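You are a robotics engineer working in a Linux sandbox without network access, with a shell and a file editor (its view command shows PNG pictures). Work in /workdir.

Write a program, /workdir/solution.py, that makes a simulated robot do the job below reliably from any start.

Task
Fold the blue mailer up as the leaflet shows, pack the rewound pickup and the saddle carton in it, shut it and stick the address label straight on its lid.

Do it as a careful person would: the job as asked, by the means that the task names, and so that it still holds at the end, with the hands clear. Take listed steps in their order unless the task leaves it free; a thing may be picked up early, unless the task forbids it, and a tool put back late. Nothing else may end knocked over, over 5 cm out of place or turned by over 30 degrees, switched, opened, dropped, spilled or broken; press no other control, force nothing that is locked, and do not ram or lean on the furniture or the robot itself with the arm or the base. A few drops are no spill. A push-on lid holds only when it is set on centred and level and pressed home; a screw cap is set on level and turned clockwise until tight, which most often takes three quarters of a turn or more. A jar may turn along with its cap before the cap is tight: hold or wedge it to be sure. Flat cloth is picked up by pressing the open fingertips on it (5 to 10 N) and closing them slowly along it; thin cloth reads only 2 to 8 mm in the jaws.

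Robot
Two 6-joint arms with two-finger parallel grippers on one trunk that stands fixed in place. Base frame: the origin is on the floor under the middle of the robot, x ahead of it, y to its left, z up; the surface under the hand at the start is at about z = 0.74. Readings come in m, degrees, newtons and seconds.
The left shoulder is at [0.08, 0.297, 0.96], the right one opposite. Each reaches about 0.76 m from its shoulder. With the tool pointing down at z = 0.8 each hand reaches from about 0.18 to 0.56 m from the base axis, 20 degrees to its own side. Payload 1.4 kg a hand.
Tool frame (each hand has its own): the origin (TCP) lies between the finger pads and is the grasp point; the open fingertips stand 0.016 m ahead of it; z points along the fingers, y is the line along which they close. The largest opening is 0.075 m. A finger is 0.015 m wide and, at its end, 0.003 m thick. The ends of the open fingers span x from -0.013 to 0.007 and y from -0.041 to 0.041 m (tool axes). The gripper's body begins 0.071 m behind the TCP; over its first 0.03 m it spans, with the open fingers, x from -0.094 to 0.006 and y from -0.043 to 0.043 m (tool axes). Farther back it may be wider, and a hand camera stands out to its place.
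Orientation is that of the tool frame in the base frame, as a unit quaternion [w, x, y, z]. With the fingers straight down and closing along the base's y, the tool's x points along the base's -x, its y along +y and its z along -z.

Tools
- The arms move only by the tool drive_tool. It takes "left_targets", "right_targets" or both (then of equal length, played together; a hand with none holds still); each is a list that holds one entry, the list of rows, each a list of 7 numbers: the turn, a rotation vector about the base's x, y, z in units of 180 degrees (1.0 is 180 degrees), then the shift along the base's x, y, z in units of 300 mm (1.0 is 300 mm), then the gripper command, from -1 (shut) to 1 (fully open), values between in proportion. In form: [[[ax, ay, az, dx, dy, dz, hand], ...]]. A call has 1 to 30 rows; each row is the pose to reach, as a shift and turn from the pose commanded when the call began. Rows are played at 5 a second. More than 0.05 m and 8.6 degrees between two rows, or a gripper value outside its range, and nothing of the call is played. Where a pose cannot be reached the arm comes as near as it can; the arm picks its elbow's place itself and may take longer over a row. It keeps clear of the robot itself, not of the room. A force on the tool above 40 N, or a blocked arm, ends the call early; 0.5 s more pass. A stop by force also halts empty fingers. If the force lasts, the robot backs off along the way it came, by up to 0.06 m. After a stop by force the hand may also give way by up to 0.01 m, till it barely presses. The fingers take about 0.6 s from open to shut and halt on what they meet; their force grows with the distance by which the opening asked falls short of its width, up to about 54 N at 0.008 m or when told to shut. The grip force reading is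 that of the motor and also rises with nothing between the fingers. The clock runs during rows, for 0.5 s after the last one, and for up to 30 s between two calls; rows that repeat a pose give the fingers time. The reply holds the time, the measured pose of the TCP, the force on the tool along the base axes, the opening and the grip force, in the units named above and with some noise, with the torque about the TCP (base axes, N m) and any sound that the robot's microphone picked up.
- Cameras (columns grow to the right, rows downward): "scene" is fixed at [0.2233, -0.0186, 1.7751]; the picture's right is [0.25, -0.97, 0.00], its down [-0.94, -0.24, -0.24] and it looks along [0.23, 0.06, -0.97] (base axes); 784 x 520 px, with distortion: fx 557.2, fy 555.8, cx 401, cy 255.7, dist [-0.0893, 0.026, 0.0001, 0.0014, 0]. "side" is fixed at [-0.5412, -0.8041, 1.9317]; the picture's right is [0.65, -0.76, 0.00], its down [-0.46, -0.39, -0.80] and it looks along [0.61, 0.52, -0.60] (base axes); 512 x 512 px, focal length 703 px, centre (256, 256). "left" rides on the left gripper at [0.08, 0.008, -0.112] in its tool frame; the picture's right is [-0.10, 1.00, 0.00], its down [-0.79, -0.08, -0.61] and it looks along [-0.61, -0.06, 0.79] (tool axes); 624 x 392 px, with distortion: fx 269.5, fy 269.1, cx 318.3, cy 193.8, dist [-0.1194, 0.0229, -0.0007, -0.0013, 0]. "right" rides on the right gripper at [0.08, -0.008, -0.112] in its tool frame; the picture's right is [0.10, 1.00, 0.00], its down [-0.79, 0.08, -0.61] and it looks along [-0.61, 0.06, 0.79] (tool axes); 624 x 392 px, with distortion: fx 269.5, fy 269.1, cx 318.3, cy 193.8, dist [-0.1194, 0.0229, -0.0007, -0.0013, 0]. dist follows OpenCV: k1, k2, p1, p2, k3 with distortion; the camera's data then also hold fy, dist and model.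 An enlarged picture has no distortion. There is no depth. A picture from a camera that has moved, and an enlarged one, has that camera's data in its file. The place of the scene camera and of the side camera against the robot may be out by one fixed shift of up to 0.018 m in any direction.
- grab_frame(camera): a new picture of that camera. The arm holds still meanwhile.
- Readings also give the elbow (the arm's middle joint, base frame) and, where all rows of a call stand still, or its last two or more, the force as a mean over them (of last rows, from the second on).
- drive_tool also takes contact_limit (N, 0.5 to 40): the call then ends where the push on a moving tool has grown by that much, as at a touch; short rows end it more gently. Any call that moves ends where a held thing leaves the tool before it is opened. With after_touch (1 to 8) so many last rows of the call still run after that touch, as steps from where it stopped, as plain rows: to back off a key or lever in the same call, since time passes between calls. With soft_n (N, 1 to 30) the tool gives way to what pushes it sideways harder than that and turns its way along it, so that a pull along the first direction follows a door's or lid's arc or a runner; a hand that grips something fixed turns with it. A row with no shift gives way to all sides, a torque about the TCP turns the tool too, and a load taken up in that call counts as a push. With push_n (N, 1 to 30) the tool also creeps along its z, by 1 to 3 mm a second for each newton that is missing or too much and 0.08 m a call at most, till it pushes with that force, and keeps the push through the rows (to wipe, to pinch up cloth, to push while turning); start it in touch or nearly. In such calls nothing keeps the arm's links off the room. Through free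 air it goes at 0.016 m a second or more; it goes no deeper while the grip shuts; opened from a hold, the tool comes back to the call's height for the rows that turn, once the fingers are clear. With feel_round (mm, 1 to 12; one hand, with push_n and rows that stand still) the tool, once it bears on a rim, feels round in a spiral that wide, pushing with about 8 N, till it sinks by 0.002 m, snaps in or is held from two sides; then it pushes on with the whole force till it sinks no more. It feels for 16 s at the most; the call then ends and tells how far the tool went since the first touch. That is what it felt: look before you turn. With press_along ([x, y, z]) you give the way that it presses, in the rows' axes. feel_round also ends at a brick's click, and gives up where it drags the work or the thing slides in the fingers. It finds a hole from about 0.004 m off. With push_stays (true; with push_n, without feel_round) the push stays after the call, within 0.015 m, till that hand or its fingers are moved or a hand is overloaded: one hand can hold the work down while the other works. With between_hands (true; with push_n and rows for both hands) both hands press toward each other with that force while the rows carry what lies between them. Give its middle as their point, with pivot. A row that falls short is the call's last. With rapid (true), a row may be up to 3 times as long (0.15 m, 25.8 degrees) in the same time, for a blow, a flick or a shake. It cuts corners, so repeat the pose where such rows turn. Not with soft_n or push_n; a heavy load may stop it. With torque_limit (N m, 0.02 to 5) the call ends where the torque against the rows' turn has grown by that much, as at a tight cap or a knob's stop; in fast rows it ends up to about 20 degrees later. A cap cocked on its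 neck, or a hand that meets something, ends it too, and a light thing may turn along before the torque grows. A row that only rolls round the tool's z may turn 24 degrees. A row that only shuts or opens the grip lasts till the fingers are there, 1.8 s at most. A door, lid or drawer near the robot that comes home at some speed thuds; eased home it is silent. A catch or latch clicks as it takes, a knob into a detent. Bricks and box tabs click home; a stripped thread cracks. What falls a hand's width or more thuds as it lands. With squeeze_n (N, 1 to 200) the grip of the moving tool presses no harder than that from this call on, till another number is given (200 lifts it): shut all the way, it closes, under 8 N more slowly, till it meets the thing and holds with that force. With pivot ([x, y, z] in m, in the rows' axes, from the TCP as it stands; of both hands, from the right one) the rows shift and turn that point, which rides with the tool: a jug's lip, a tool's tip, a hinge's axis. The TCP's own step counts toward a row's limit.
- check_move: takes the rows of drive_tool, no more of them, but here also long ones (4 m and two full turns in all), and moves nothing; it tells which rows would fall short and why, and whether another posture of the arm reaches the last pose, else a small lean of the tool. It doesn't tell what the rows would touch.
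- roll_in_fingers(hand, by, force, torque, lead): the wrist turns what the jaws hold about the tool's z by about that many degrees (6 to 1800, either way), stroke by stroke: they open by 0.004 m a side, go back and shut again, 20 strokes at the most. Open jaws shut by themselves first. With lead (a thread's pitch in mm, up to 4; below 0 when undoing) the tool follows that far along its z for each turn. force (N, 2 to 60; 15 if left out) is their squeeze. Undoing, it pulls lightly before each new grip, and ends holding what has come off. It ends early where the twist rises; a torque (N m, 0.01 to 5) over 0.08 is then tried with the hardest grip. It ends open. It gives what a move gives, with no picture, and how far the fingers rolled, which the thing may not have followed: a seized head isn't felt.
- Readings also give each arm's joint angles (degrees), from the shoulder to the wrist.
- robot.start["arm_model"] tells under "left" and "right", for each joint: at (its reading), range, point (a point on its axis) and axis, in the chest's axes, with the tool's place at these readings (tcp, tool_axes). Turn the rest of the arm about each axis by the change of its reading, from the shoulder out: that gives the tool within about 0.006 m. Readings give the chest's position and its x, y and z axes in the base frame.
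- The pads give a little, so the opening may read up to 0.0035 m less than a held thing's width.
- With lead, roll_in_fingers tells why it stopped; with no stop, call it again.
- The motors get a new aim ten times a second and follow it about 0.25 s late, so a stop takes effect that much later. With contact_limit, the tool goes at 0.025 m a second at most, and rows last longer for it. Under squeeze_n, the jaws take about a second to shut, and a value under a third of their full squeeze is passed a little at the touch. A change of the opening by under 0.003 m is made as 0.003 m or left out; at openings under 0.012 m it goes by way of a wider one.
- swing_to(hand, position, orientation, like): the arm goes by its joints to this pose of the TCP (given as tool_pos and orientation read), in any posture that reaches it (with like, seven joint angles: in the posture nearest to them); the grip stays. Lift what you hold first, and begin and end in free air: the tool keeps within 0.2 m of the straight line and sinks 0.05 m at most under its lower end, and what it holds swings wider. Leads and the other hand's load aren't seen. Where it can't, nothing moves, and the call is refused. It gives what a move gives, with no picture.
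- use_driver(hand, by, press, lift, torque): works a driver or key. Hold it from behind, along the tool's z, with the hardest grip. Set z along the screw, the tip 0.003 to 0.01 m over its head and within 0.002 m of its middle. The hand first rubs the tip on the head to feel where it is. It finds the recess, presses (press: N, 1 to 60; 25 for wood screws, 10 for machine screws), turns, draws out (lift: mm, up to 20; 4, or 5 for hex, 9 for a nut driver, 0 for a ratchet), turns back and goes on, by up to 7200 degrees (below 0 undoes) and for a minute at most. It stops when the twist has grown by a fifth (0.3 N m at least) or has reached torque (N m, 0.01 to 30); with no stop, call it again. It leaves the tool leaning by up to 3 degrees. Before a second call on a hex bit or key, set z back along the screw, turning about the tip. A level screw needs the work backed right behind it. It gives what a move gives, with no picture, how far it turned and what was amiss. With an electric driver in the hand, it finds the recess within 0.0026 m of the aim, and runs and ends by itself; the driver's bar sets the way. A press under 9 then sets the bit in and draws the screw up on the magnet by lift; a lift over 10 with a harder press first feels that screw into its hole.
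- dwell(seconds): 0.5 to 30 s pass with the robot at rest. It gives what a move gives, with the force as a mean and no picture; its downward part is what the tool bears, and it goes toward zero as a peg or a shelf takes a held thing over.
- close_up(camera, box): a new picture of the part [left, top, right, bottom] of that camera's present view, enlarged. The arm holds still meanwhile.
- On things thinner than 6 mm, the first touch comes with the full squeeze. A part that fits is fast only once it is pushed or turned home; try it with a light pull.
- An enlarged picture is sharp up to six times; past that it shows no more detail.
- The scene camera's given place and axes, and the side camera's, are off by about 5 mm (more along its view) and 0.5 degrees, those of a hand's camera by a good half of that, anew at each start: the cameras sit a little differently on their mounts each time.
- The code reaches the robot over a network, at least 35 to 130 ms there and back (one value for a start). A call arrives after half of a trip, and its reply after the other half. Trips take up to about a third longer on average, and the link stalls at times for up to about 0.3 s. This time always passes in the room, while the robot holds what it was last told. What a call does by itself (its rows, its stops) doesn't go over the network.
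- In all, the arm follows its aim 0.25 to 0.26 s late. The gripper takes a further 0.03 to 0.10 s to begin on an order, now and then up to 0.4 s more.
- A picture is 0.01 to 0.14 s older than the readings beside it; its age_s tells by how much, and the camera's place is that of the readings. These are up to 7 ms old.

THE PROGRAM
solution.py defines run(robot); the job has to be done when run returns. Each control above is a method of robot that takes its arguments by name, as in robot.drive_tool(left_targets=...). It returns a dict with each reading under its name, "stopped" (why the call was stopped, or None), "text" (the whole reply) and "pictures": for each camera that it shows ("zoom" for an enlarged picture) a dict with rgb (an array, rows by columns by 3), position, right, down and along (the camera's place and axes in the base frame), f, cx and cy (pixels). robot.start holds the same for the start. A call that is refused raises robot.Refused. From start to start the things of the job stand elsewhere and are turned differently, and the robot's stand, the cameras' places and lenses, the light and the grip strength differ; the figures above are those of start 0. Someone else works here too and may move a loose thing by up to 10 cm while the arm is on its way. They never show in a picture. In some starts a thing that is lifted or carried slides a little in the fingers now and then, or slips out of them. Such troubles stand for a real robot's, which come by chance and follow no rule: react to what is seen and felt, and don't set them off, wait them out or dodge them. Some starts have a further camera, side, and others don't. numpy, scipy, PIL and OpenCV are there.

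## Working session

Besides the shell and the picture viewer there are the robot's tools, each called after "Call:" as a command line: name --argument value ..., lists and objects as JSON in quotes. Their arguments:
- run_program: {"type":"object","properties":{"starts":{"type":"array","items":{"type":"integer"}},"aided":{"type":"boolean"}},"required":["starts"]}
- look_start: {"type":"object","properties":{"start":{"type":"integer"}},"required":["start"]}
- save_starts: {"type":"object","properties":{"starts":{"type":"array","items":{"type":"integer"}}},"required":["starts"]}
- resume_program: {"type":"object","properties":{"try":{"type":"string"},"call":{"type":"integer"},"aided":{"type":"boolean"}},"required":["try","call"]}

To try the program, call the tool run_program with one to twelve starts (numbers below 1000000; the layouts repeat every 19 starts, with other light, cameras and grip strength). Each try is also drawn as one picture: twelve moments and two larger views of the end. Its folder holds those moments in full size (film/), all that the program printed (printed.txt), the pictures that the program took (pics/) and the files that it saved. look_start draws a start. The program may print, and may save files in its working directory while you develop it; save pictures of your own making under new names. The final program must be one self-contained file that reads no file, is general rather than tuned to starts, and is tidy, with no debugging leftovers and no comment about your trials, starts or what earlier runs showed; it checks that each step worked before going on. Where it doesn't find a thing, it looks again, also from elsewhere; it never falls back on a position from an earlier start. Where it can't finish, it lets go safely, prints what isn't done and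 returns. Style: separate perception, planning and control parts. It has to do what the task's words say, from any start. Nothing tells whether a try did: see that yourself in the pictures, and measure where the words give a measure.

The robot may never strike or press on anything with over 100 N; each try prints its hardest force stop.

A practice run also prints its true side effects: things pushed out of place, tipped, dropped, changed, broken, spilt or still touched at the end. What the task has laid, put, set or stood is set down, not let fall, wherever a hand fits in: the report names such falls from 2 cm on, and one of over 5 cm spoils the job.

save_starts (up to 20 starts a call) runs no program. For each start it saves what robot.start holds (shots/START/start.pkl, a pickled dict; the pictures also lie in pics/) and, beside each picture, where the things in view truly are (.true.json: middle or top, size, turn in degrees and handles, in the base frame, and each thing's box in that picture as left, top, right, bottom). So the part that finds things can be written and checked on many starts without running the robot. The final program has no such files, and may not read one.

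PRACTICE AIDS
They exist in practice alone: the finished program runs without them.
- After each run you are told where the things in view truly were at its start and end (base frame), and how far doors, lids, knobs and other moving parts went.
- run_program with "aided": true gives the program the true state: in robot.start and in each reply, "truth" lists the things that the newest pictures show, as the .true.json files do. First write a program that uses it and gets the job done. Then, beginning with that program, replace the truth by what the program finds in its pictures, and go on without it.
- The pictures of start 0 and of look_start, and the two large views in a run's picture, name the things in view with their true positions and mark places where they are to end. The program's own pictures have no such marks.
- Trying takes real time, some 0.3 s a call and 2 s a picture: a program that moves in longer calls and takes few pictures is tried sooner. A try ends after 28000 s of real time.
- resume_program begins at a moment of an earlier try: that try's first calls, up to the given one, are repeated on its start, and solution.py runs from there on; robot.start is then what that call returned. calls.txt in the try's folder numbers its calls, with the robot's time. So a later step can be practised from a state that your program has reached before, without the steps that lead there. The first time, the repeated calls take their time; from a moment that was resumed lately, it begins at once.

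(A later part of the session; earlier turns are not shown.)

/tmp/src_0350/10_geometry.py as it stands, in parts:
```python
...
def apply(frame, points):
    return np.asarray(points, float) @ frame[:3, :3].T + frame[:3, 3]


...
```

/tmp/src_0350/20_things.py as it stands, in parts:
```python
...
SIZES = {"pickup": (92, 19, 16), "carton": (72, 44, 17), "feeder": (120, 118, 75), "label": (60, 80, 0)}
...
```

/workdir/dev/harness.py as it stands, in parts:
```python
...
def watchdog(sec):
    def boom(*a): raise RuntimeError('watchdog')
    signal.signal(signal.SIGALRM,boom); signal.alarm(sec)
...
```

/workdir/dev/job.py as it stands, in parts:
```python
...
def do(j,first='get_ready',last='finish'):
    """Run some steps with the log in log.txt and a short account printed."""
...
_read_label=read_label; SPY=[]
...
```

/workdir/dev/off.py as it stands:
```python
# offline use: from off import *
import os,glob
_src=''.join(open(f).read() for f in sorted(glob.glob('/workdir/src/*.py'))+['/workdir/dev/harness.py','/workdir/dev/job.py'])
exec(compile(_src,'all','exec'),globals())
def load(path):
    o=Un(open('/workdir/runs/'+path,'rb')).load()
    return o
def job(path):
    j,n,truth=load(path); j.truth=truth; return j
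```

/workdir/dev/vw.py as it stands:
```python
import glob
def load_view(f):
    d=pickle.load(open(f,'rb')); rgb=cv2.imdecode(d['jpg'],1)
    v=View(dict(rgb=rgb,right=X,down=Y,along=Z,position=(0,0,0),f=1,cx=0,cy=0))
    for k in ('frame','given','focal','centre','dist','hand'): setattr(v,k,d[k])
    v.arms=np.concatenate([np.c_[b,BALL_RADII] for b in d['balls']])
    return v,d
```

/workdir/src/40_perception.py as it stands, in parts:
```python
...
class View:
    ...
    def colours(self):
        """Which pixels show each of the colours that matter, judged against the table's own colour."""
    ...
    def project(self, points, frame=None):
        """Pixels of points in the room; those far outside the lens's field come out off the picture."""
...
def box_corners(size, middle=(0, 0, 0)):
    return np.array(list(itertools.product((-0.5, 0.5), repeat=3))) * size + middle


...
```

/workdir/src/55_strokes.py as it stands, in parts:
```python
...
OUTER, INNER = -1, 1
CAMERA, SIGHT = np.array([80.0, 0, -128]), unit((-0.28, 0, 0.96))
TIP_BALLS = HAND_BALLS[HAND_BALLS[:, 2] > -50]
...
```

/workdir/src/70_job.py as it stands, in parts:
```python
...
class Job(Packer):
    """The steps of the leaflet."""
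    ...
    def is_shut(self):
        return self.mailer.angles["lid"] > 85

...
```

```bash
cd /workdir && cat runs/092_start1/log.txt runs/093_start7/log.txt | cut -c1-190; cat > dev/t10.py <<'EOF'
import sys; sys.path.insert(0,'/workdir/dev')
from off import *
exec(open('/workdir/dev/vw.py').read())
ims=[]
for f in sum((sorted(glob.glob(f'/workdir/runs/{g}/labels/*.pkl')) for g in sys.argv[1:]),[]):
    v,d=load_view(f); img=(255*(v.rgb/255)**0.7).astype(np.uint8)[:,:,::-1].copy(); a=_read_label(v,d['e'])
    c=box_corners(SIZES['label'])[[0,2,6,4]]
    cv2.polylines(img,[v.project(apply(d['e'],c)).astype(np.int32)],1,(0,255,0))
    if a is not None: cv2.polylines(img,[v.project(apply(d['e']@a,c)).astype(np.int32)],1,(0,0,255))
    img[v.colours['white']>0.5,0]=120
    ims.append(cv2.resize(img,(624,392)))
ims+=[0*ims[0]]*(len(ims)%2); cv2.imwrite('/tmp/v.png',np.vstack([np.hstack(ims[i:i+2]) for i in range(0,len(ims),2)]))
EOF
python3 dev/t10.py 092_start1 093_start7
```

```text
===== shut_lid
CK shut_lid 443
===== label
cost 3.4
[447] label amiss (array([ 3. , -3.8]), np.float64(0.0)) exp [318.4  43.   76.1] true (array([322.5,  38.6,  75. ]), np.float64(0.0), 0)
[448] 4/4 r[322,19,86] e[0,0,3] F[0,0,1] o0.1 M[-1,1]y0t0 
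[449] 4/4 r[321,41,170] e[0,-1,-3] F[-1,0,-1] o0.1 M[-1,1]y0t0 
[450] label amiss None exp [321.4  39.2  76.1] true (array([321.5,  52.7, 148. ]), np.float64(0.0), 57)
[452] seen r d[-2,1,0]y-1 
[453] 1/1 r[25,5,150] e[3,1,0] F[-3,1,-1] o0.1 M[1,0]y0t0 
WAY left look_stroke[(10,10,100)] (403,32,-88) 36@150c6
[455] seen l d[1,-2,-1]y0 
[455] label amiss (array([ 3. , -0.1]), np.float64(-1.0)) exp [ 22.   19.8 124.4] true (array([ 23.3,  18.4, 127. ]), np.float64(-1.0), 57)
WAY right stick_stroke[(54,0,-1)] (403,32,-88) 36@-88c1 36@-89c1
[456] 7/7 r[19,-23,77] e[0,1,3] F[0,0,0] o0.1 M[1,-1]y0t0 
[458] seen l d[3,1,1]y0 
[459] pin 12@135c-22  l[15,25,58] e[-5,0,-4] F[-1,-1,22] o0.0 M[0,-1]y-0t0 
WAY left press_stroke[15,90] (404,29,-88) 15@-90c-90
[464] seen l d[-2,-3,2]y1 
[465] 1/1 l[22,35,119] e[0,0,-3] F[1,3,0] o0.0 M[1,1]y-0t0 
[469] 60/60 l[21,-35,65] e[-1,-2,-6] F[-3,-2,-2] o37.9 M[0,1]y-0t0 
[470] 1/1 l[21,-35,117] e[-1,-2,-5] F[-1,-1,-1] o37.9 M[0,1]y-0t0 
[471] seen l d[-1,0,-1]y-0 
CK 471 471
CK label 471
===== finish
WAY left look_stroke[(0,0,40),(-1,0,1)] (401,32,-88) 60@180c-0
[473] seen l d[1,2,-2]y0 lid=89
[473] label amiss (array([-5.2, -1.5]), np.float64(-1.0)) exp [22.   1.  60.5] true (array([20. , -0.4, 59. ]), np.float64(0.0), 3)
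CK finish 474
===== shut_lid
CK shut_lid 419
===== label
cost 2.5
[423] label amiss (array([ 2.2, -1.5]), np.float64(0.0)) exp [ 418.3 -115.4   76.9] true (array([ 417.8, -119.2,   75. ]), np.float64(-6.0), 0)
[424] 4/4 r[418,-142,85] e[0,-1,2] F[1,-2,0] o0.4 M[0,1]y0t0 
[425] 4/4 r[419,-131,158] e[-1,-1,-3] F[0,1,-2] o0.4 M[0,1]y0t0 
[426] label amiss None exp [ 420.4 -117.1   76.9] true (array([ 417.8, -113.8,  139. ]), np.float64(-7.0), 40)
[428] seen r d[0,-4,3]y0 
[429] 1/1 r[25,-14,133] e[2,1,-4] F[0,3,-1] o0.4 M[0,3]y-0t0 
WAY left look_stroke[(10,10,100)] (372,132,-69) 36@150c6
[431] seen l d[-1,4,-3]y-1 
[431] label amiss (array([ 1.5, -2.3]), np.float64(-0.5)) exp [ 22.   10.4 116.2] true (array([ 23.2,   6.8, 115. ]), np.float64(-1.0), 40)
WAY right stick_stroke[(36,20,1)] (372,132,-69) 57@-65c-163
[432] 7/7 r[22,-25,78] e[1,1,2] F[0,0,1] o0.4 M[0,3]y-1t0 
[434] seen l d[1,5,-2]y-1 
[435] pin 0@-180c-157  l[21,24,57] e[1,-1,-4] F[0,-1,20] o0.0 M[-1,-1]y0t0 
WAY left press_stroke[0,90] (377,132,-70) 0@-180c-90
[440] seen l d[0,0,1]y1 
[441] 1/1 l[22,34,118] e[0,-1,-3] F[1,1,0] o0.0 M[0,0]y-1t0 
[444] 60/60 l[18,-34,64] e[-4,-1,-5] F[1,0,-1] o37.4 M[0,0]y-1t0 
[445] 1/1 l[20,-33,117] e[-2,0,-4] F[0,1,-1] o37.4 M[0,0]y-1t0 
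[446] seen l d[1,-2,0]y-1 
CK 446 446
CK label 446
===== finish
WAY left look_stroke[(0,0,40),(-1,0,1)] (375,131,-70) 60@170c-64
[448] seen l d[-2,1,-3]y0 lid=86!91
[448] label amiss (array([-4.5, -2.2]), np.float64(-1.5)) exp [22.   1.  60.5] true (array([19.3, -0.3, 59. ]), np.float64(-1.0), 3)
CK finish 449Traceback (most recent call last):
  File "/workdir/dev/t10.py", line 6, in <module>
    v,d=load_view(f); img=(255*(v.rgb/255)**0.7).astype(np.uint8)[:,:,::-1].copy(); a=_read_label(v,d['e'])
                                                                                      ^^^^^^^^^^^
NameError: name '_read_label' is not defined. Did you mean: 'read_label'?
```

View /tmp/v.png

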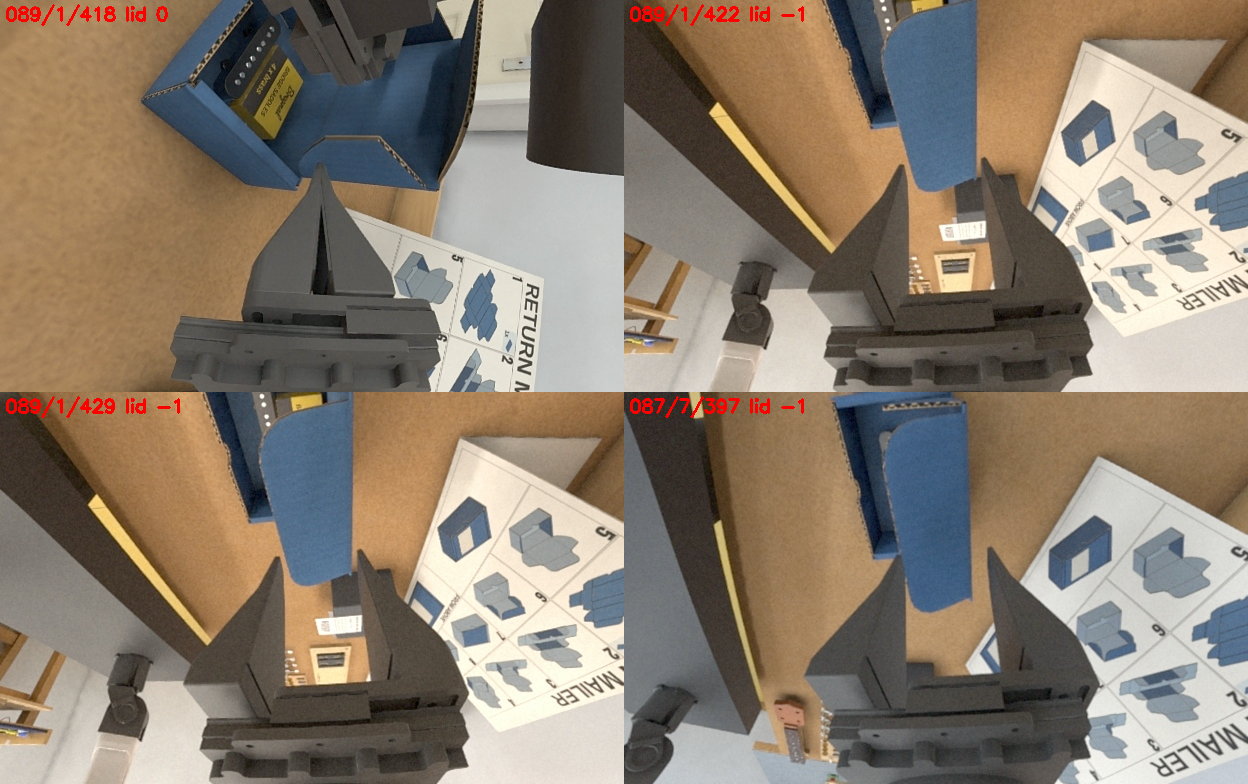

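```bash
cd /workdir && sed -i 's/_read_label(v/read_label(v/' dev/t10.py && python3 dev/t10.py 092_start1 093_start7
```

```text
(no output)
```

View /tmp/v.png

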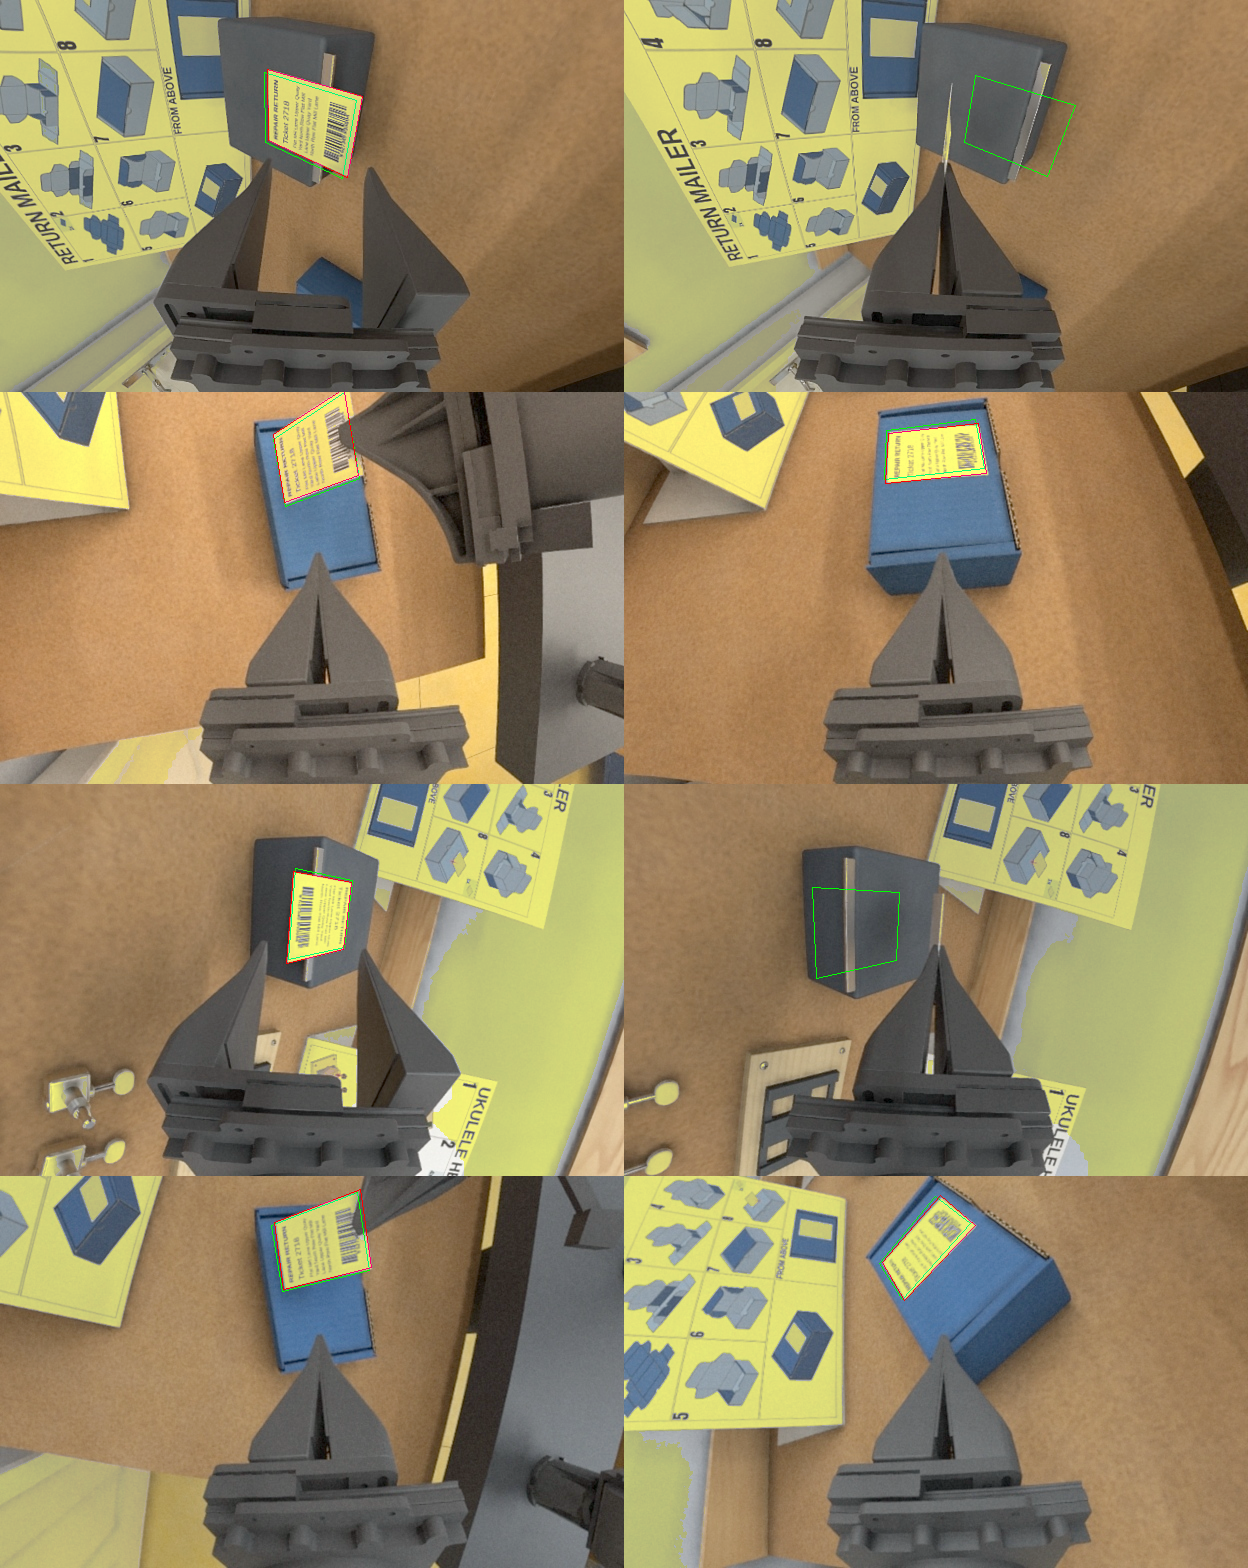

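```bash
cd /workdir && sed -i 's/unit((-0.28, 0, 0.96))/unit((-0.35, 0, 0.94))/' src/55_strokes.py && sed -i 's/return self.mailer.angles\["lid"\] > 85/return self.mailer.angles["lid"] > 83/' src/70_job.py && cat > dev/full.py <<'EOF'
def run(robot):
    watchdog(3600); do(Job(robot))
EOF
dev/mk.sh dev/full.py; rm -rf /tmp/src_0400; cp -r src /tmp/src_0400; df -h /workdir | tail -1; du -sh runs
```

```text
03:58:50
/dev/vda        252G   12G   70G  15% /
11G	runs
```

Call:
run_program --starts '[2,4,5,6,8,10,11,13,14,15]' --aided true

```text
start 2: the program ran to its end; ended at 822 s after 300 calls; force stops 0; side effects: ret box right front ear is still touched; ret box right back ear is still touched; picture: runs/094_start2/film.png
truly, at the start (base frame, m): blue mailer middle [0.294, 0.069, 0.741], turned -58.0 degrees; rewound pickup middle [0.482, 0.354, 0.748], turned -13.0 degrees; blue mailer inside top [0.297, 0.071, 0.743], turned -58.0 degrees; saddle carton middle [0.517, 0.279, 0.748], turned 140.0 degrees; address label middle [0.398, -0.275, 0.815], turned -72.0 degrees; blue mailer right front ear middle [0.281, -0.06, 0.741], turned to -0.0 degrees (shut 90.0, open 0.0); blue mailer left lid wing middle [0.381, 0.232, 0.741], turned to 0.0 degrees (shut 90.0, open 0.0); blue mailer front wall middle [0.226, 0.026, 0.741], turned to 0.0 degrees (shut 90.0, open 0.0); blue mailer right outer wall middle [0.353, -0.027, 0.741], turned to -0.0 degrees (shut 90.0, open 0.0); blue mailer left back ear middle [0.307, 0.197, 0.741], turned to 0.0 degrees (shut 90.0, open 0.0); blue mailer right wall top middle [0.371, -0.054, 0.741], turned to -0.0 degrees (shut 90.0, open 0.0); blue mailer right inner wall middle [0.387, -0.081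, 0.741], turned to -0.0 degrees (shut 90.0, open 0.0); blue mailer lid middle [0.43, 0.153, 0.741], turned to -0.0 degrees (shut 90.0, open 0.0); blue mailer left wall top middle [0.218, 0.192, 0.741], turned to -0.0 degrees (shut 90.0, open 0.0); blue mailer left inner wall middle [0.201, 0.219, 0.741], turned to -0.0 degrees (shut 90.0, open 0.0); blue mailer left outer wall middle [0.235, 0.164, 0.741], turned to -0.0 degrees (shut 90.0, open 0.0)
truly, at the end (base frame, m): blue mailer middle [0.443, 0.175, 0.743], turned -71.0 degrees; rewound pickup middle [0.482, 0.354, 0.748], turned -13.0 degrees; blue mailer inside top [0.446, 0.177, 0.744], turned -71.0 degrees; saddle carton middle [0.58, 0.311, 0.748], turned 89.0 degrees; address label middle [0.398, -0.275, 0.815], turned -72.0 degrees; blue mailer right back ear middle [0.51, 0.097, 0.77], turned to 43.1 degrees (shut 90.0, open 0.0); blue mailer right front ear middle [0.444, 0.078, 0.768], turned to 57.2 degrees (shut 90.0, open 0.0); blue mailer left inner wall middle [0.406, 0.28, 0.812], turned to 58.0 degrees (shut 90.0, open 0.0); blue mailer right outer wall middle [0.48, 0.069, 0.741], turned to 0.9 degrees (shut 90.0, open 0.0); blue mailer left lid wing middle [0.468, 0.281, 0.852], turned to -0.7 degrees (shut 90.0, open 0.0); blue mailer right wall top middle [0.491, 0.039, 0.742], turned to 0.7 degrees (shut 90.0, open 0.0); blue mailer left front ear middle [0.39, 0.242, 0.771], turned to 87.8 degrees (shut 90.0, open 0.0); blue mailer right lid wing middle [0.529, 0.105, 0.849], turned to 0.0 degrees (shut 90.0, open 0.0); blue mailer left back ear middle [0.445, 0.261, 0.773], turned to 88.6 degrees (shut 90.0, open 0.0); blue mailer left wall top middle [0.401, 0.295, 0.787], turned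 to 26.7 degrees (shut 90.0, open 0.0); blue mailer left outer wall middle [0.408, 0.274, 0.764], turned to 42.2 degrees (shut 90.0, open 0.0)
truly, parts that move: blue mailer right front ear turns from 90 (shut) to 0 (open) degrees: -0 at the start, -7 to 141.6 on the way, 57.2 at the end; blue mailer left lid wing turns from 90 (shut) to 0 (open) degrees: 0 at the start, -0.7 to 0.1 on the way, -0.7 at the end; blue mailer front wall turns from 90 (shut) to 0 (open) degrees: 0 at the start, 0 to 138.2 on the way, 92.7 at the end; blue mailer right outer wall turns from 90 (shut) to 0 (open) degrees: -0 at the start, -0.4 to 5.2 on the way, 0.9 at the end; blue mailer left back ear turns from 90 (shut) to 0 (open) degrees: 0 at the start, -3.5 to 153.7 on the way, 88.6 at the end; blue mailer right wall top turns from 90 (shut) to 0 (open) degrees: -0 at the start, -0 to 1.3 on the way, 0.7 at the end; blue mailer right inner wall turns from 90 (shut) to 0 (open) degrees: -0 at the start, -0 to -0 on the way, -0 at the end; blue mailer lid turns from 90 (shut) to 0 (open) degrees: -0 at the start, -1 to 0.8 on the way, -1 at the end
[251] latch the left wall: no place for the mailer where the card can be reached.
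[267] latch the left wall: the fingers missed the card.
get_ready:40 clear_table:48 raise_walls:135 fold_ears:184 FAILED roll_sides [300] Trouble('could not latch the left wall') 906s

start 4: the program ran to its end; ended at 933 s after 341 calls; force stops 0; side effects: ret box right front ear is still touched; ret box right back ear is still touched; picture: runs/094_start4/film.png
truly, at the start (base frame, m): blue mailer middle [0.249, -0.065, 0.741], turned -64.0 degrees; rewound pickup middle [0.239, 0.236, 0.748], turned -141.0 degrees; blue mailer inside top [0.253, -0.063, 0.743], turned -64.0 degrees; saddle carton middle [0.41, 0.232, 0.748], turned 154.0 degrees; address label middle [0.377, -0.342, 0.815], turned -82.0 degrees; blue mailer left lid wing middle [0.351, 0.089, 0.741], turned to 0.0 degrees (shut 90.0, open 0.0); blue mailer left back ear middle [0.275, 0.062, 0.741], turned to 0.0 degrees (shut 90.0, open 0.0); blue mailer lid middle [0.392, 0.005, 0.741], turned to -0.0 degrees (shut 90.0, open 0.0); blue mailer back wall middle [0.321, -0.029, 0.741], turned to -0.0 degrees (shut 90.0, open 0.0); blue mailer left outer wall middle [0.199, 0.036, 0.741], turned to -0.0 degrees (shut 90.0, open 0.0); blue mailer left wall top middle [0.185, 0.065, 0.741], turned to -0.0 degrees (shut 90.0, open 0.0); blue mailer left inner wall middle [0.171, 0.093, 0.741], turned to -0.0 degrees (shut 90.0, open 0.0); blue mailer tuck flap middle [0.46, 0.039, 0.741], turned to -0.0 degrees (shut 90.0, open 0.0); blue mailer right outer wall middle [0.299, -0.166, 0.741], turned to -0.0 degrees (shut 90.0, open 0.0); blue mailer front wall middle [0.177, -0.101, 0.741], turned to 0.0 degrees (shut 90.0, open 0.0); blue mailer right front ear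 middle [0.223, -0.192, 0.741], turned to -0.0 degrees (shut 90.0, open 0.0)
truly, at the end (base frame, m): blue mailer middle [0.414, 0.046, 0.741], turned -91.0 degrees; rewound pickup middle [0.239, 0.236, 0.748], turned -141.0 degrees; blue mailer inside top [0.418, 0.046, 0.743], turned -91.0 degrees; saddle carton middle [0.51, 0.282, 0.748], turned 180.0 degrees; address label middle [0.377, -0.342, 0.815], turned -82.0 degrees; blue mailer right outer wall middle [0.412, -0.066, 0.742], turned to 0.4 degrees (shut 90.0, open 0.0); blue mailer right wall top middle [0.412, -0.098, 0.742], turned to 0.9 degrees (shut 90.0, open 0.0); blue mailer right back ear middle [0.453, -0.049, 0.772], turned to 50.1 degrees (shut 90.0, open 0.0); blue mailer right front ear middle [0.377, -0.046, 0.77], turned to 54.5 degrees (shut 90.0, open 0.0); blue mailer left inner wall middle [0.416, 0.153, 0.807], turned to 62.8 degrees (shut 90.0, open 0.0); blue mailer right inner wall middle [0.411, -0.13, 0.743], turned to 0.9 degrees (shut 90.0, open 0.0); blue mailer left front ear middle [0.384, 0.128, 0.771], turned to 87.6 degrees (shut 90.0, open 0.0); blue mailer left back ear middle [0.451, 0.129, 0.773], turned to 80.5 degrees (shut 90.0, open 0.0); blue mailer left wall top middle [0.416, 0.173, 0.785], turned to 30.7 degrees (shut 90.0, open 0.0); blue mailer left outer wall middle [0.416, 0.151, 0.762], turned to 43.2 degrees (shut 90.0, open 0.0); blue mailer left lid wing middle [0.489, 0.138, 0.847], turned to 0.0 degrees (shut 90.0, open 0.0)
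truly, parts that move: blue mailer left lid wing turns from 90 (shut) to 0 (open) degrees: 0 at the start, 0 to 0 on the way, 0 at the end; blue mailer left back ear turns from 90 (shut) to 0 (open) degrees: 0 at the start, -4 to 140.2 on the way, 80.5 at the end; blue mailer lid turns from 90 (shut) to 0 (open) degrees: -0 at the start, -7.1 to 1 on the way, -1.3 at the end; blue mailer back wall turns from 90 (shut) to 0 (open) degrees: -0 at the start, -0.5 to 97.4 on the way, 90 at the end; blue mailer left outer wall turns from 90 (shut) to 0 (open) degrees: -0 at the start, -0.1 to 98.2 on the way, 43.2 at the end; blue mailer left wall top turns from 90 (shut) to 0 (open) degrees: -0 at the start, -0 to 62.2 on the way, 30.7 at the end; blue mailer left inner wall turns from 90 (shut) to 0 (open) degrees: -0 at the start, -0 to 130.6 on the way, 62.8 at the end; blue mailer tuck flap turns from 90 (shut) to 0 (open) degrees: -0 at the start, -1.4 to -0 on the way, -0.6 at the end
get_ready:42 clear_table:50 raise_walls:132 fold_ears:177 FAILED roll_sides [341] Trouble('could not latch the left wall') 1154s

start 5: the program ran to its end; ended at 836 s after 309 calls; force stops 2, the hardest at 44 N; side effects: none; picture: runs/094_start5/film.png
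truly, at the start (base frame, m): blue mailer middle [0.334, 0.133, 0.741], turned -96.0 degrees; rewound pickup middle [0.461, 0.262, 0.748], turned -91.0 degrees; blue mailer inside top [0.337, 0.133, 0.743], turned -96.0 degrees; saddle carton middle [0.584, 0.284, 0.748], turned -14.0 degrees; address label middle [0.502, -0.212, 0.815], turned -93.0 degrees; blue mailer right inner wall middle [0.315, -0.042, 0.741], turned to -0.0 degrees (shut 90.0, open 0.0); blue mailer right wall top middle [0.318, -0.011, 0.741], turned to -0.0 degrees (shut 90.0, open 0.0); blue mailer right outer wall middle [0.322, 0.021, 0.741], turned to -0.0 degrees (shut 90.0, open 0.0); blue mailer right front ear middle [0.244, 0.04, 0.741], turned to -0.0 degrees (shut 90.0, open 0.0); blue mailer right back ear middle [0.401, 0.023, 0.741], turned to 0.0 degrees (shut 90.0, open 0.0); blue mailer front wall middle [0.254, 0.142, 0.741], turned to 0.0 degrees (shut 90.0, open 0.0); blue mailer left front ear middle [0.266, 0.243, 0.741], turned to -0.0 degrees (shut 90.0, open 0.0); blue mailer left outer wall middle [0.346, 0.245, 0.741], turned to -0.0 degrees (shut 90.0, open 0.0); blue mailer left wall top middle [0.349, 0.277, 0.741], turned to -0.0 degrees (shut 90.0, open 0.0); blue mailer left inner wall middle [0.352, 0.309, 0.741], turned to -0.0 degrees (shut 90.0, open 0.0); blue mailer back wall middle [0.414, 0.125, 0.741], turned to -0.0 degrees (shut 90.0, open 0.0)
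truly, at the end (base frame, m): blue mailer middle [0.416, 0.125, 0.741], turned -58.0 degrees; rewound pickup middle [0.489, 0.346, 0.748], turned -178.0 degrees; blue mailer inside top [0.419, 0.127, 0.743], turned -58.0 degrees; saddle carton middle [0.665, 0.263, 0.748], turned -15.0 degrees; address label middle [0.502, -0.212, 0.815], turned -93.0 degrees; machine head middle [0.36, -0.441, 0.763], turned -86.0 degrees; machine head middle [0.359, -0.495, 0.763], turned -96.0 degrees; blue mailer left lid wing middle [0.428, 0.242, 0.848], turned to -0.0 degrees (shut 90.0, open 0.0); machine head middle [0.36, -0.545, 0.763], turned -87.0 degrees; blue mailer left wall top middle [0.354, 0.225, 0.792], turned to 31.3 degrees (shut 90.0, open 0.0); machine head middle [0.36, -0.598, 0.763], turned -93.0 degrees; blue mailer left inner wall middle [0.368, 0.202, 0.805], turned to 73.9 degrees (shut 90.0, open 0.0); blue mailer left outer wall middle [0.363, 0.21, 0.765], turned to 54.3 degrees (shut 90.0, open 0.0); blue mailer tuck flap middle [0.489, 0.17, 0.921], turned to -0.5 degrees (shut 90.0, open 0.0); blue mailer left back ear middle [0.402, 0.212, 0.773], turned to 85.8 degrees (shut 90.0, open 0.0); ukulele neck middle [0.26, -0.652, 0.767], turned -90.0 degrees
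truly, parts that move: blue mailer right inner wall turns from 90 (shut) to 0 (open) degrees: -0 at the start, -0 to -0 on the way, -0 at the end; blue mailer right wall top turns from 90 (shut) to 0 (open) degrees: -0 at the start, -0 to 1.8 on the way, 0.5 at the end; blue mailer right outer wall turns from 90 (shut) to 0 (open) degrees: -0 at the start, -0.7 to 9.3 on the way, 0.8 at the end; blue mailer right front ear turns from 90 (shut) to 0 (open) degrees: -0 at the start, -17.9 to 152 on the way, 70.6 at the end; blue mailer right back ear turns from 90 (shut) to 0 (open) degrees: 0 at the start, -4.6 to 133.5 on the way, 57.4 at the end; blue mailer front wall turns from 90 (shut) to 0 (open) degrees: 0 at the start, 0 to 142.7 on the way, 85.3 at the end; blue mailer left front ear turns from 90 (shut) to 0 (open) degrees: -0 at the start, -17.9 to 154.1 on the way, 89.4 at the end; blue mailer left outer wall turns from 90 (shut) to 0 (open) degrees: -0 at the start, -0 to 97.9 on the way, 54.3 at the end
[52] set the carton aside: the carton was not where it had been.
[305] latch the left wall: the mailer has moved.
get_ready:40 clear_table:54 raise_walls:120 fold_ears:161 FAILED roll_sides [309] Trouble('could not latch the left wall') 824s

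start 6: the program ran to its end; ended at 983 s after 345 calls; force stops 0; side effects: ret box right front ear is still touched; ret box right back ear is still touched; picture: runs/094_start6/film.png
truly, at the start (base frame, m): blue mailer middle [0.386, -0.112, 0.741], turned -69.0 degrees; rewound pickup middle [0.363, 0.195, 0.748], turned -5.0 degrees; blue mailer inside top [0.39, -0.11, 0.743], turned -69.0 degrees; saddle carton middle [0.483, 0.137, 0.748], turned -30.0 degrees; address label middle [0.448, -0.36, 0.815], turned -127.0 degrees; blue mailer left inner wall middle [0.323, 0.053, 0.741], turned to -0.0 degrees (shut 90.0, open 0.0); blue mailer right front ear middle [0.349, -0.236, 0.741], turned to -0.0 degrees (shut 90.0, open 0.0); blue mailer left wall top middle [0.334, 0.023, 0.741], turned to -0.0 degrees (shut 90.0, open 0.0); blue mailer left outer wall middle [0.346, -0.007, 0.741], turned to -0.0 degrees (shut 90.0, open 0.0); blue mailer front wall middle [0.311, -0.141, 0.741], turned to 0.0 degrees (shut 90.0, open 0.0); blue mailer right outer wall middle [0.426, -0.217, 0.741], turned to -0.0 degrees (shut 90.0, open 0.0); blue mailer right wall top middle [0.438, -0.247, 0.741], turned to -0.0 degrees (shut 90.0, open 0.0); blue mailer left back ear middle [0.423, 0.012, 0.741], turned to 0.0 degrees (shut 90.0, open 0.0); blue mailer left front ear middle [0.276, -0.045, 0.741], turned to -0.0 degrees (shut 90.0, open 0.0); blue mailer right inner wall middle [0.449, -0.277, 0.741], turned to -0.0 degrees (shut 90.0, open 0.0); blue mailer right back ear middle [0.497, -0.179, 0.741], turned to 0.0 degrees (shut 90.0, open 0.0)
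truly, at the end (base frame, m): blue mailer middle [0.418, -0.039, 0.742], turned -99.0 degrees; rewound pickup middle [0.498, 0.233, 0.748], turned -89.0 degrees; blue mailer inside top [0.422, -0.039, 0.744], turned -99.0 degrees; saddle carton middle [0.581, 0.235, 0.748], turned 1.0 degrees; address label middle [0.448, -0.36, 0.815], turned -127.0 degrees; blue mailer right back ear middle [0.438, -0.138, 0.769], turned to 47.7 degrees (shut 90.0, open 0.0); blue mailer right front ear middle [0.373, -0.126, 0.768], turned to 55.8 degrees (shut 90.0, open 0.0); blue mailer right outer wall middle [0.402, -0.15, 0.741], turned to 0.7 degrees (shut 90.0, open 0.0); blue mailer left lid wing middle [0.482, 0.045, 0.852], turned to -0.4 degrees (shut 90.0, open 0.0); blue mailer right lid wing middle [0.454, -0.14, 0.85], turned to -0.0 degrees (shut 90.0, open 0.0); blue mailer right wall top middle [0.397, -0.182, 0.741], turned to 0.2 degrees (shut 90.0, open 0.0); blue mailer left front ear middle [0.403, 0.051, 0.77], turned to 72.5 degrees (shut 90.0, open 0.0); blue mailer left back ear middle [0.459, 0.04, 0.771], turned to 77.6 degrees (shut 90.0, open 0.0); blue mailer lid middle [0.468, -0.048, 0.85], turned to -1.2 degrees (shut 90.0, open 0.0); blue mailer right inner wall middle [0.392, -0.213, 0.742], turned to -0.1 degrees (shut 90.0, open 0.0); blue mailer left inner wall middle [0.439, 0.098, 0.775], turned to 73.0 degrees (shut 90.0, open 0.0)
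truly, parts that move: blue mailer left inner wall turns from 90 (shut) to 0 (open) degrees: -0 at the start, -0 to 137.8 on the way, 73 at the end; blue mailer right front ear turns from 90 (shut) to 0 (open) degrees: -0 at the start, -9 to 155.3 on the way, 55.8 at the end; blue mailer left wall top turns from 90 (shut) to 0 (open) degrees: -0 at the start, -0 to 60.9 on the way, 34.1 at the end; blue mailer left outer wall turns from 90 (shut) to 0 (open) degrees: -0 at the start, -0.5 to 94.3 on the way, -0.5 at the end; blue mailer front wall turns from 90 (shut) to 0 (open) degrees: 0 at the start, 0 to 139.1 on the way, 92.9 at the end; blue mailer right outer wall turns from 90 (shut) to 0 (open) degrees: -0 at the start, -1.4 to 1.5 on the way, 0.7 at the end; blue mailer right wall top turns from 90 (shut) to 0 (open) degrees: -0 at the start, -0 to 1.5 on the way, 0.2 at the end; blue mailer left back ear turns from 90 (shut) to 0 (open) degrees: 0 at the start, -4.5 to 135.3 on the way, 77.6 at the end
get_ready:40 clear_table:56 raise_walls:128 fold_ears:170 FAILED roll_sides [345] Trouble('could not latch the left wall') 897s

start 8: the program ran to its end; ended at 339 s after 102 calls; force stops 0; side effects: ret box front is still touched; picture: runs/094_start8/film.png
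truly, at the start (base frame, m): blue mailer middle [0.258, -0.054, 0.741], turned -79.0 degrees; rewound pickup middle [0.235, 0.252, 0.748], turned 64.0 degrees; blue mailer inside top [0.262, -0.054, 0.743], turned -79.0 degrees; saddle carton middle [0.401, 0.166, 0.748], turned -123.0 degrees; address label middle [0.431, -0.236, 0.815], turned -83.0 degrees; blue mailer right back ear middle [0.355, -0.14, 0.741], turned to 0.0 degrees (shut 90.0, open 0.0); blue mailer right outer wall middle [0.28, -0.165, 0.741], turned to -0.0 degrees (shut 90.0, open 0.0); blue mailer back wall middle [0.338, -0.039, 0.741], turned to -0.0 degrees (shut 90.0, open 0.0); blue mailer right wall top middle [0.286, -0.197, 0.741], turned to -0.0 degrees (shut 90.0, open 0.0); blue mailer left back ear middle [0.317, 0.061, 0.741], turned to 0.0 degrees (shut 90.0, open 0.0); blue mailer left inner wall middle [0.225, 0.119, 0.741], turned to -0.0 degrees (shut 90.0, open 0.0); blue mailer left wall top middle [0.231, 0.088, 0.741], turned to -0.0 degrees (shut 90.0, open 0.0); blue mailer right lid wing middle [0.433, -0.116, 0.741], turned to 0.0 degrees (shut 90.0, open 0.0); blue mailer right inner wall middle [0.292, -0.228, 0.741], turned to -0.0 degrees (shut 90.0, open 0.0); blue mailer right front ear middle [0.2, -0.17, 0.741], turned to -0.0 degrees (shut 90.0, open 0.0); blue mailer left outer wall middle [0.237, 0.056, 0.741], turned to -0.0 degrees (shut 90.0, open 0.0)
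truly, at the end (base frame, m): blue mailer middle [0.262, -0.054, 0.759], turned -79.0 degrees; rewound pickup middle [0.436, 0.298, 0.748], turned 1.0 degrees; blue mailer inside top [0.267, -0.053, 0.759], turned -79.0 degrees; saddle carton middle [0.534, 0.267, 0.748], turned -90.0 degrees; address label middle [0.431, -0.236, 0.815], turned -83.0 degrees; machine head middle [0.31, -0.491, 0.763], turned -86.0 degrees; machine head middle [0.309, -0.545, 0.763], turned -96.0 degrees; machine head middle [0.31, -0.595, 0.763], turned -87.0 degrees; blue mailer right inner wall middle [0.295, -0.227, 0.759], turned to -0.0 degrees (shut 90.0, open 0.0); machine head middle [0.31, -0.648, 0.763], turned -93.0 degrees; blue mailer right wall top middle [0.289, -0.196, 0.759], turned to -0.0 degrees (shut 90.0, open 0.0); blue mailer right front ear middle [0.208, -0.168, 0.785], turned to 0.1 degrees (shut 90.0, open 0.0); label feeder middle [0.473, -0.231, 0.777], turned -83.0 degrees; blue mailer right outer wall middle [0.283, -0.164, 0.759], turned to 0.0 degrees (shut 90.0, open 0.0); ukulele neck middle [0.21, -0.702, 0.767], turned -90.0 degrees; bush washer middle [0.333, -0.725, 0.757], turned -90.0 degrees
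truly, parts that move: blue mailer right back ear turns from 90 (shut) to 0 (open) degrees: 0 at the start, 0 to 0.1 on the way, 0 at the end; blue mailer right outer wall turns from 90 (shut) to 0 (open) degrees: -0 at the start, -0 to 0.1 on the way, 0 at the end; blue mailer back wall turns from 90 (shut) to 0 (open) degrees: -0 at the start, -0 to 86.6 on the way, 33.3 at the end; blue mailer right wall top turns from 90 (shut) to 0 (open) degrees: -0 at the start, -0 to -0 on the way, -0 at the end; blue mailer left back ear turns from 90 (shut) to 0 (open) degrees: 0 at the start, -4.7 to 46.5 on the way, 6 at the end; blue mailer left inner wall turns from 90 (shut) to 0 (open) degrees: -0 at the start, -0 to -0 on the way, -0 at the end; blue mailer left wall top turns from 90 (shut) to 0 (open) degrees: -0 at the start, -0 to -0 on the way, -0 at the end; blue mailer right lid wing turns from 90 (shut) to 0 (open) degrees: 0 at the start, 0 to 0 on the way, 0 at the end
[90] raise the front wall: no way to reach the card.
[94] raise the front wall: no way to reach the card.
[96] raise the front wall: no way to reach the card.
[98] raise the front wall: no way to reach the card.
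[100] raise the front wall: no way to reach the card.
get_ready:40 clear_table:56 FAILED raise_walls [102] Trouble('could not raise the front wall') 636s

start 10: the program ran to its end; ended at 853 s after 300 calls; force stops 0; side effects: none; picture: runs/094_start10/film.png
truly, at the start (base frame, m): blue mailer middle [0.341, -0.142, 0.741], turned -83.0 degrees; rewound pickup middle [0.349, 0.169, 0.748], turned 118.0 degrees; blue mailer inside top [0.345, -0.142, 0.743], turned -83.0 degrees; saddle carton middle [0.472, 0.221, 0.748], turned 7.0 degrees; address label middle [0.416, -0.404, 0.815], turned -108.0 degrees; blue mailer right wall top middle [0.358, -0.286, 0.741], turned to -0.0 degrees (shut 90.0, open 0.0); blue mailer right inner wall middle [0.362, -0.317, 0.741], turned to -0.0 degrees (shut 90.0, open 0.0); blue mailer right outer wall middle [0.355, -0.254, 0.741], turned to -0.0 degrees (shut 90.0, open 0.0); blue mailer right back ear middle [0.432, -0.234, 0.741], turned to 0.0 degrees (shut 90.0, open 0.0); blue mailer right front ear middle [0.275, -0.253, 0.741], turned to -0.0 degrees (shut 90.0, open 0.0); label feeder middle [0.457, -0.417, 0.777], turned -108.0 degrees; blue mailer left inner wall middle [0.32, 0.033, 0.741], turned to -0.0 degrees (shut 90.0, open 0.0); blue mailer left wall top middle [0.324, 0.002, 0.741], turned to -0.0 degrees (shut 90.0, open 0.0); blue mailer right lid wing middle [0.511, -0.216, 0.741], turned to 0.0 degrees (shut 90.0, open 0.0); blue mailer back wall middle [0.421, -0.133, 0.741], turned to -0.0 degrees (shut 90.0, open 0.0); blue mailer front wall middle [0.262, -0.152, 0.741], turned to 0.0 degrees (shut 90.0, open 0.0)
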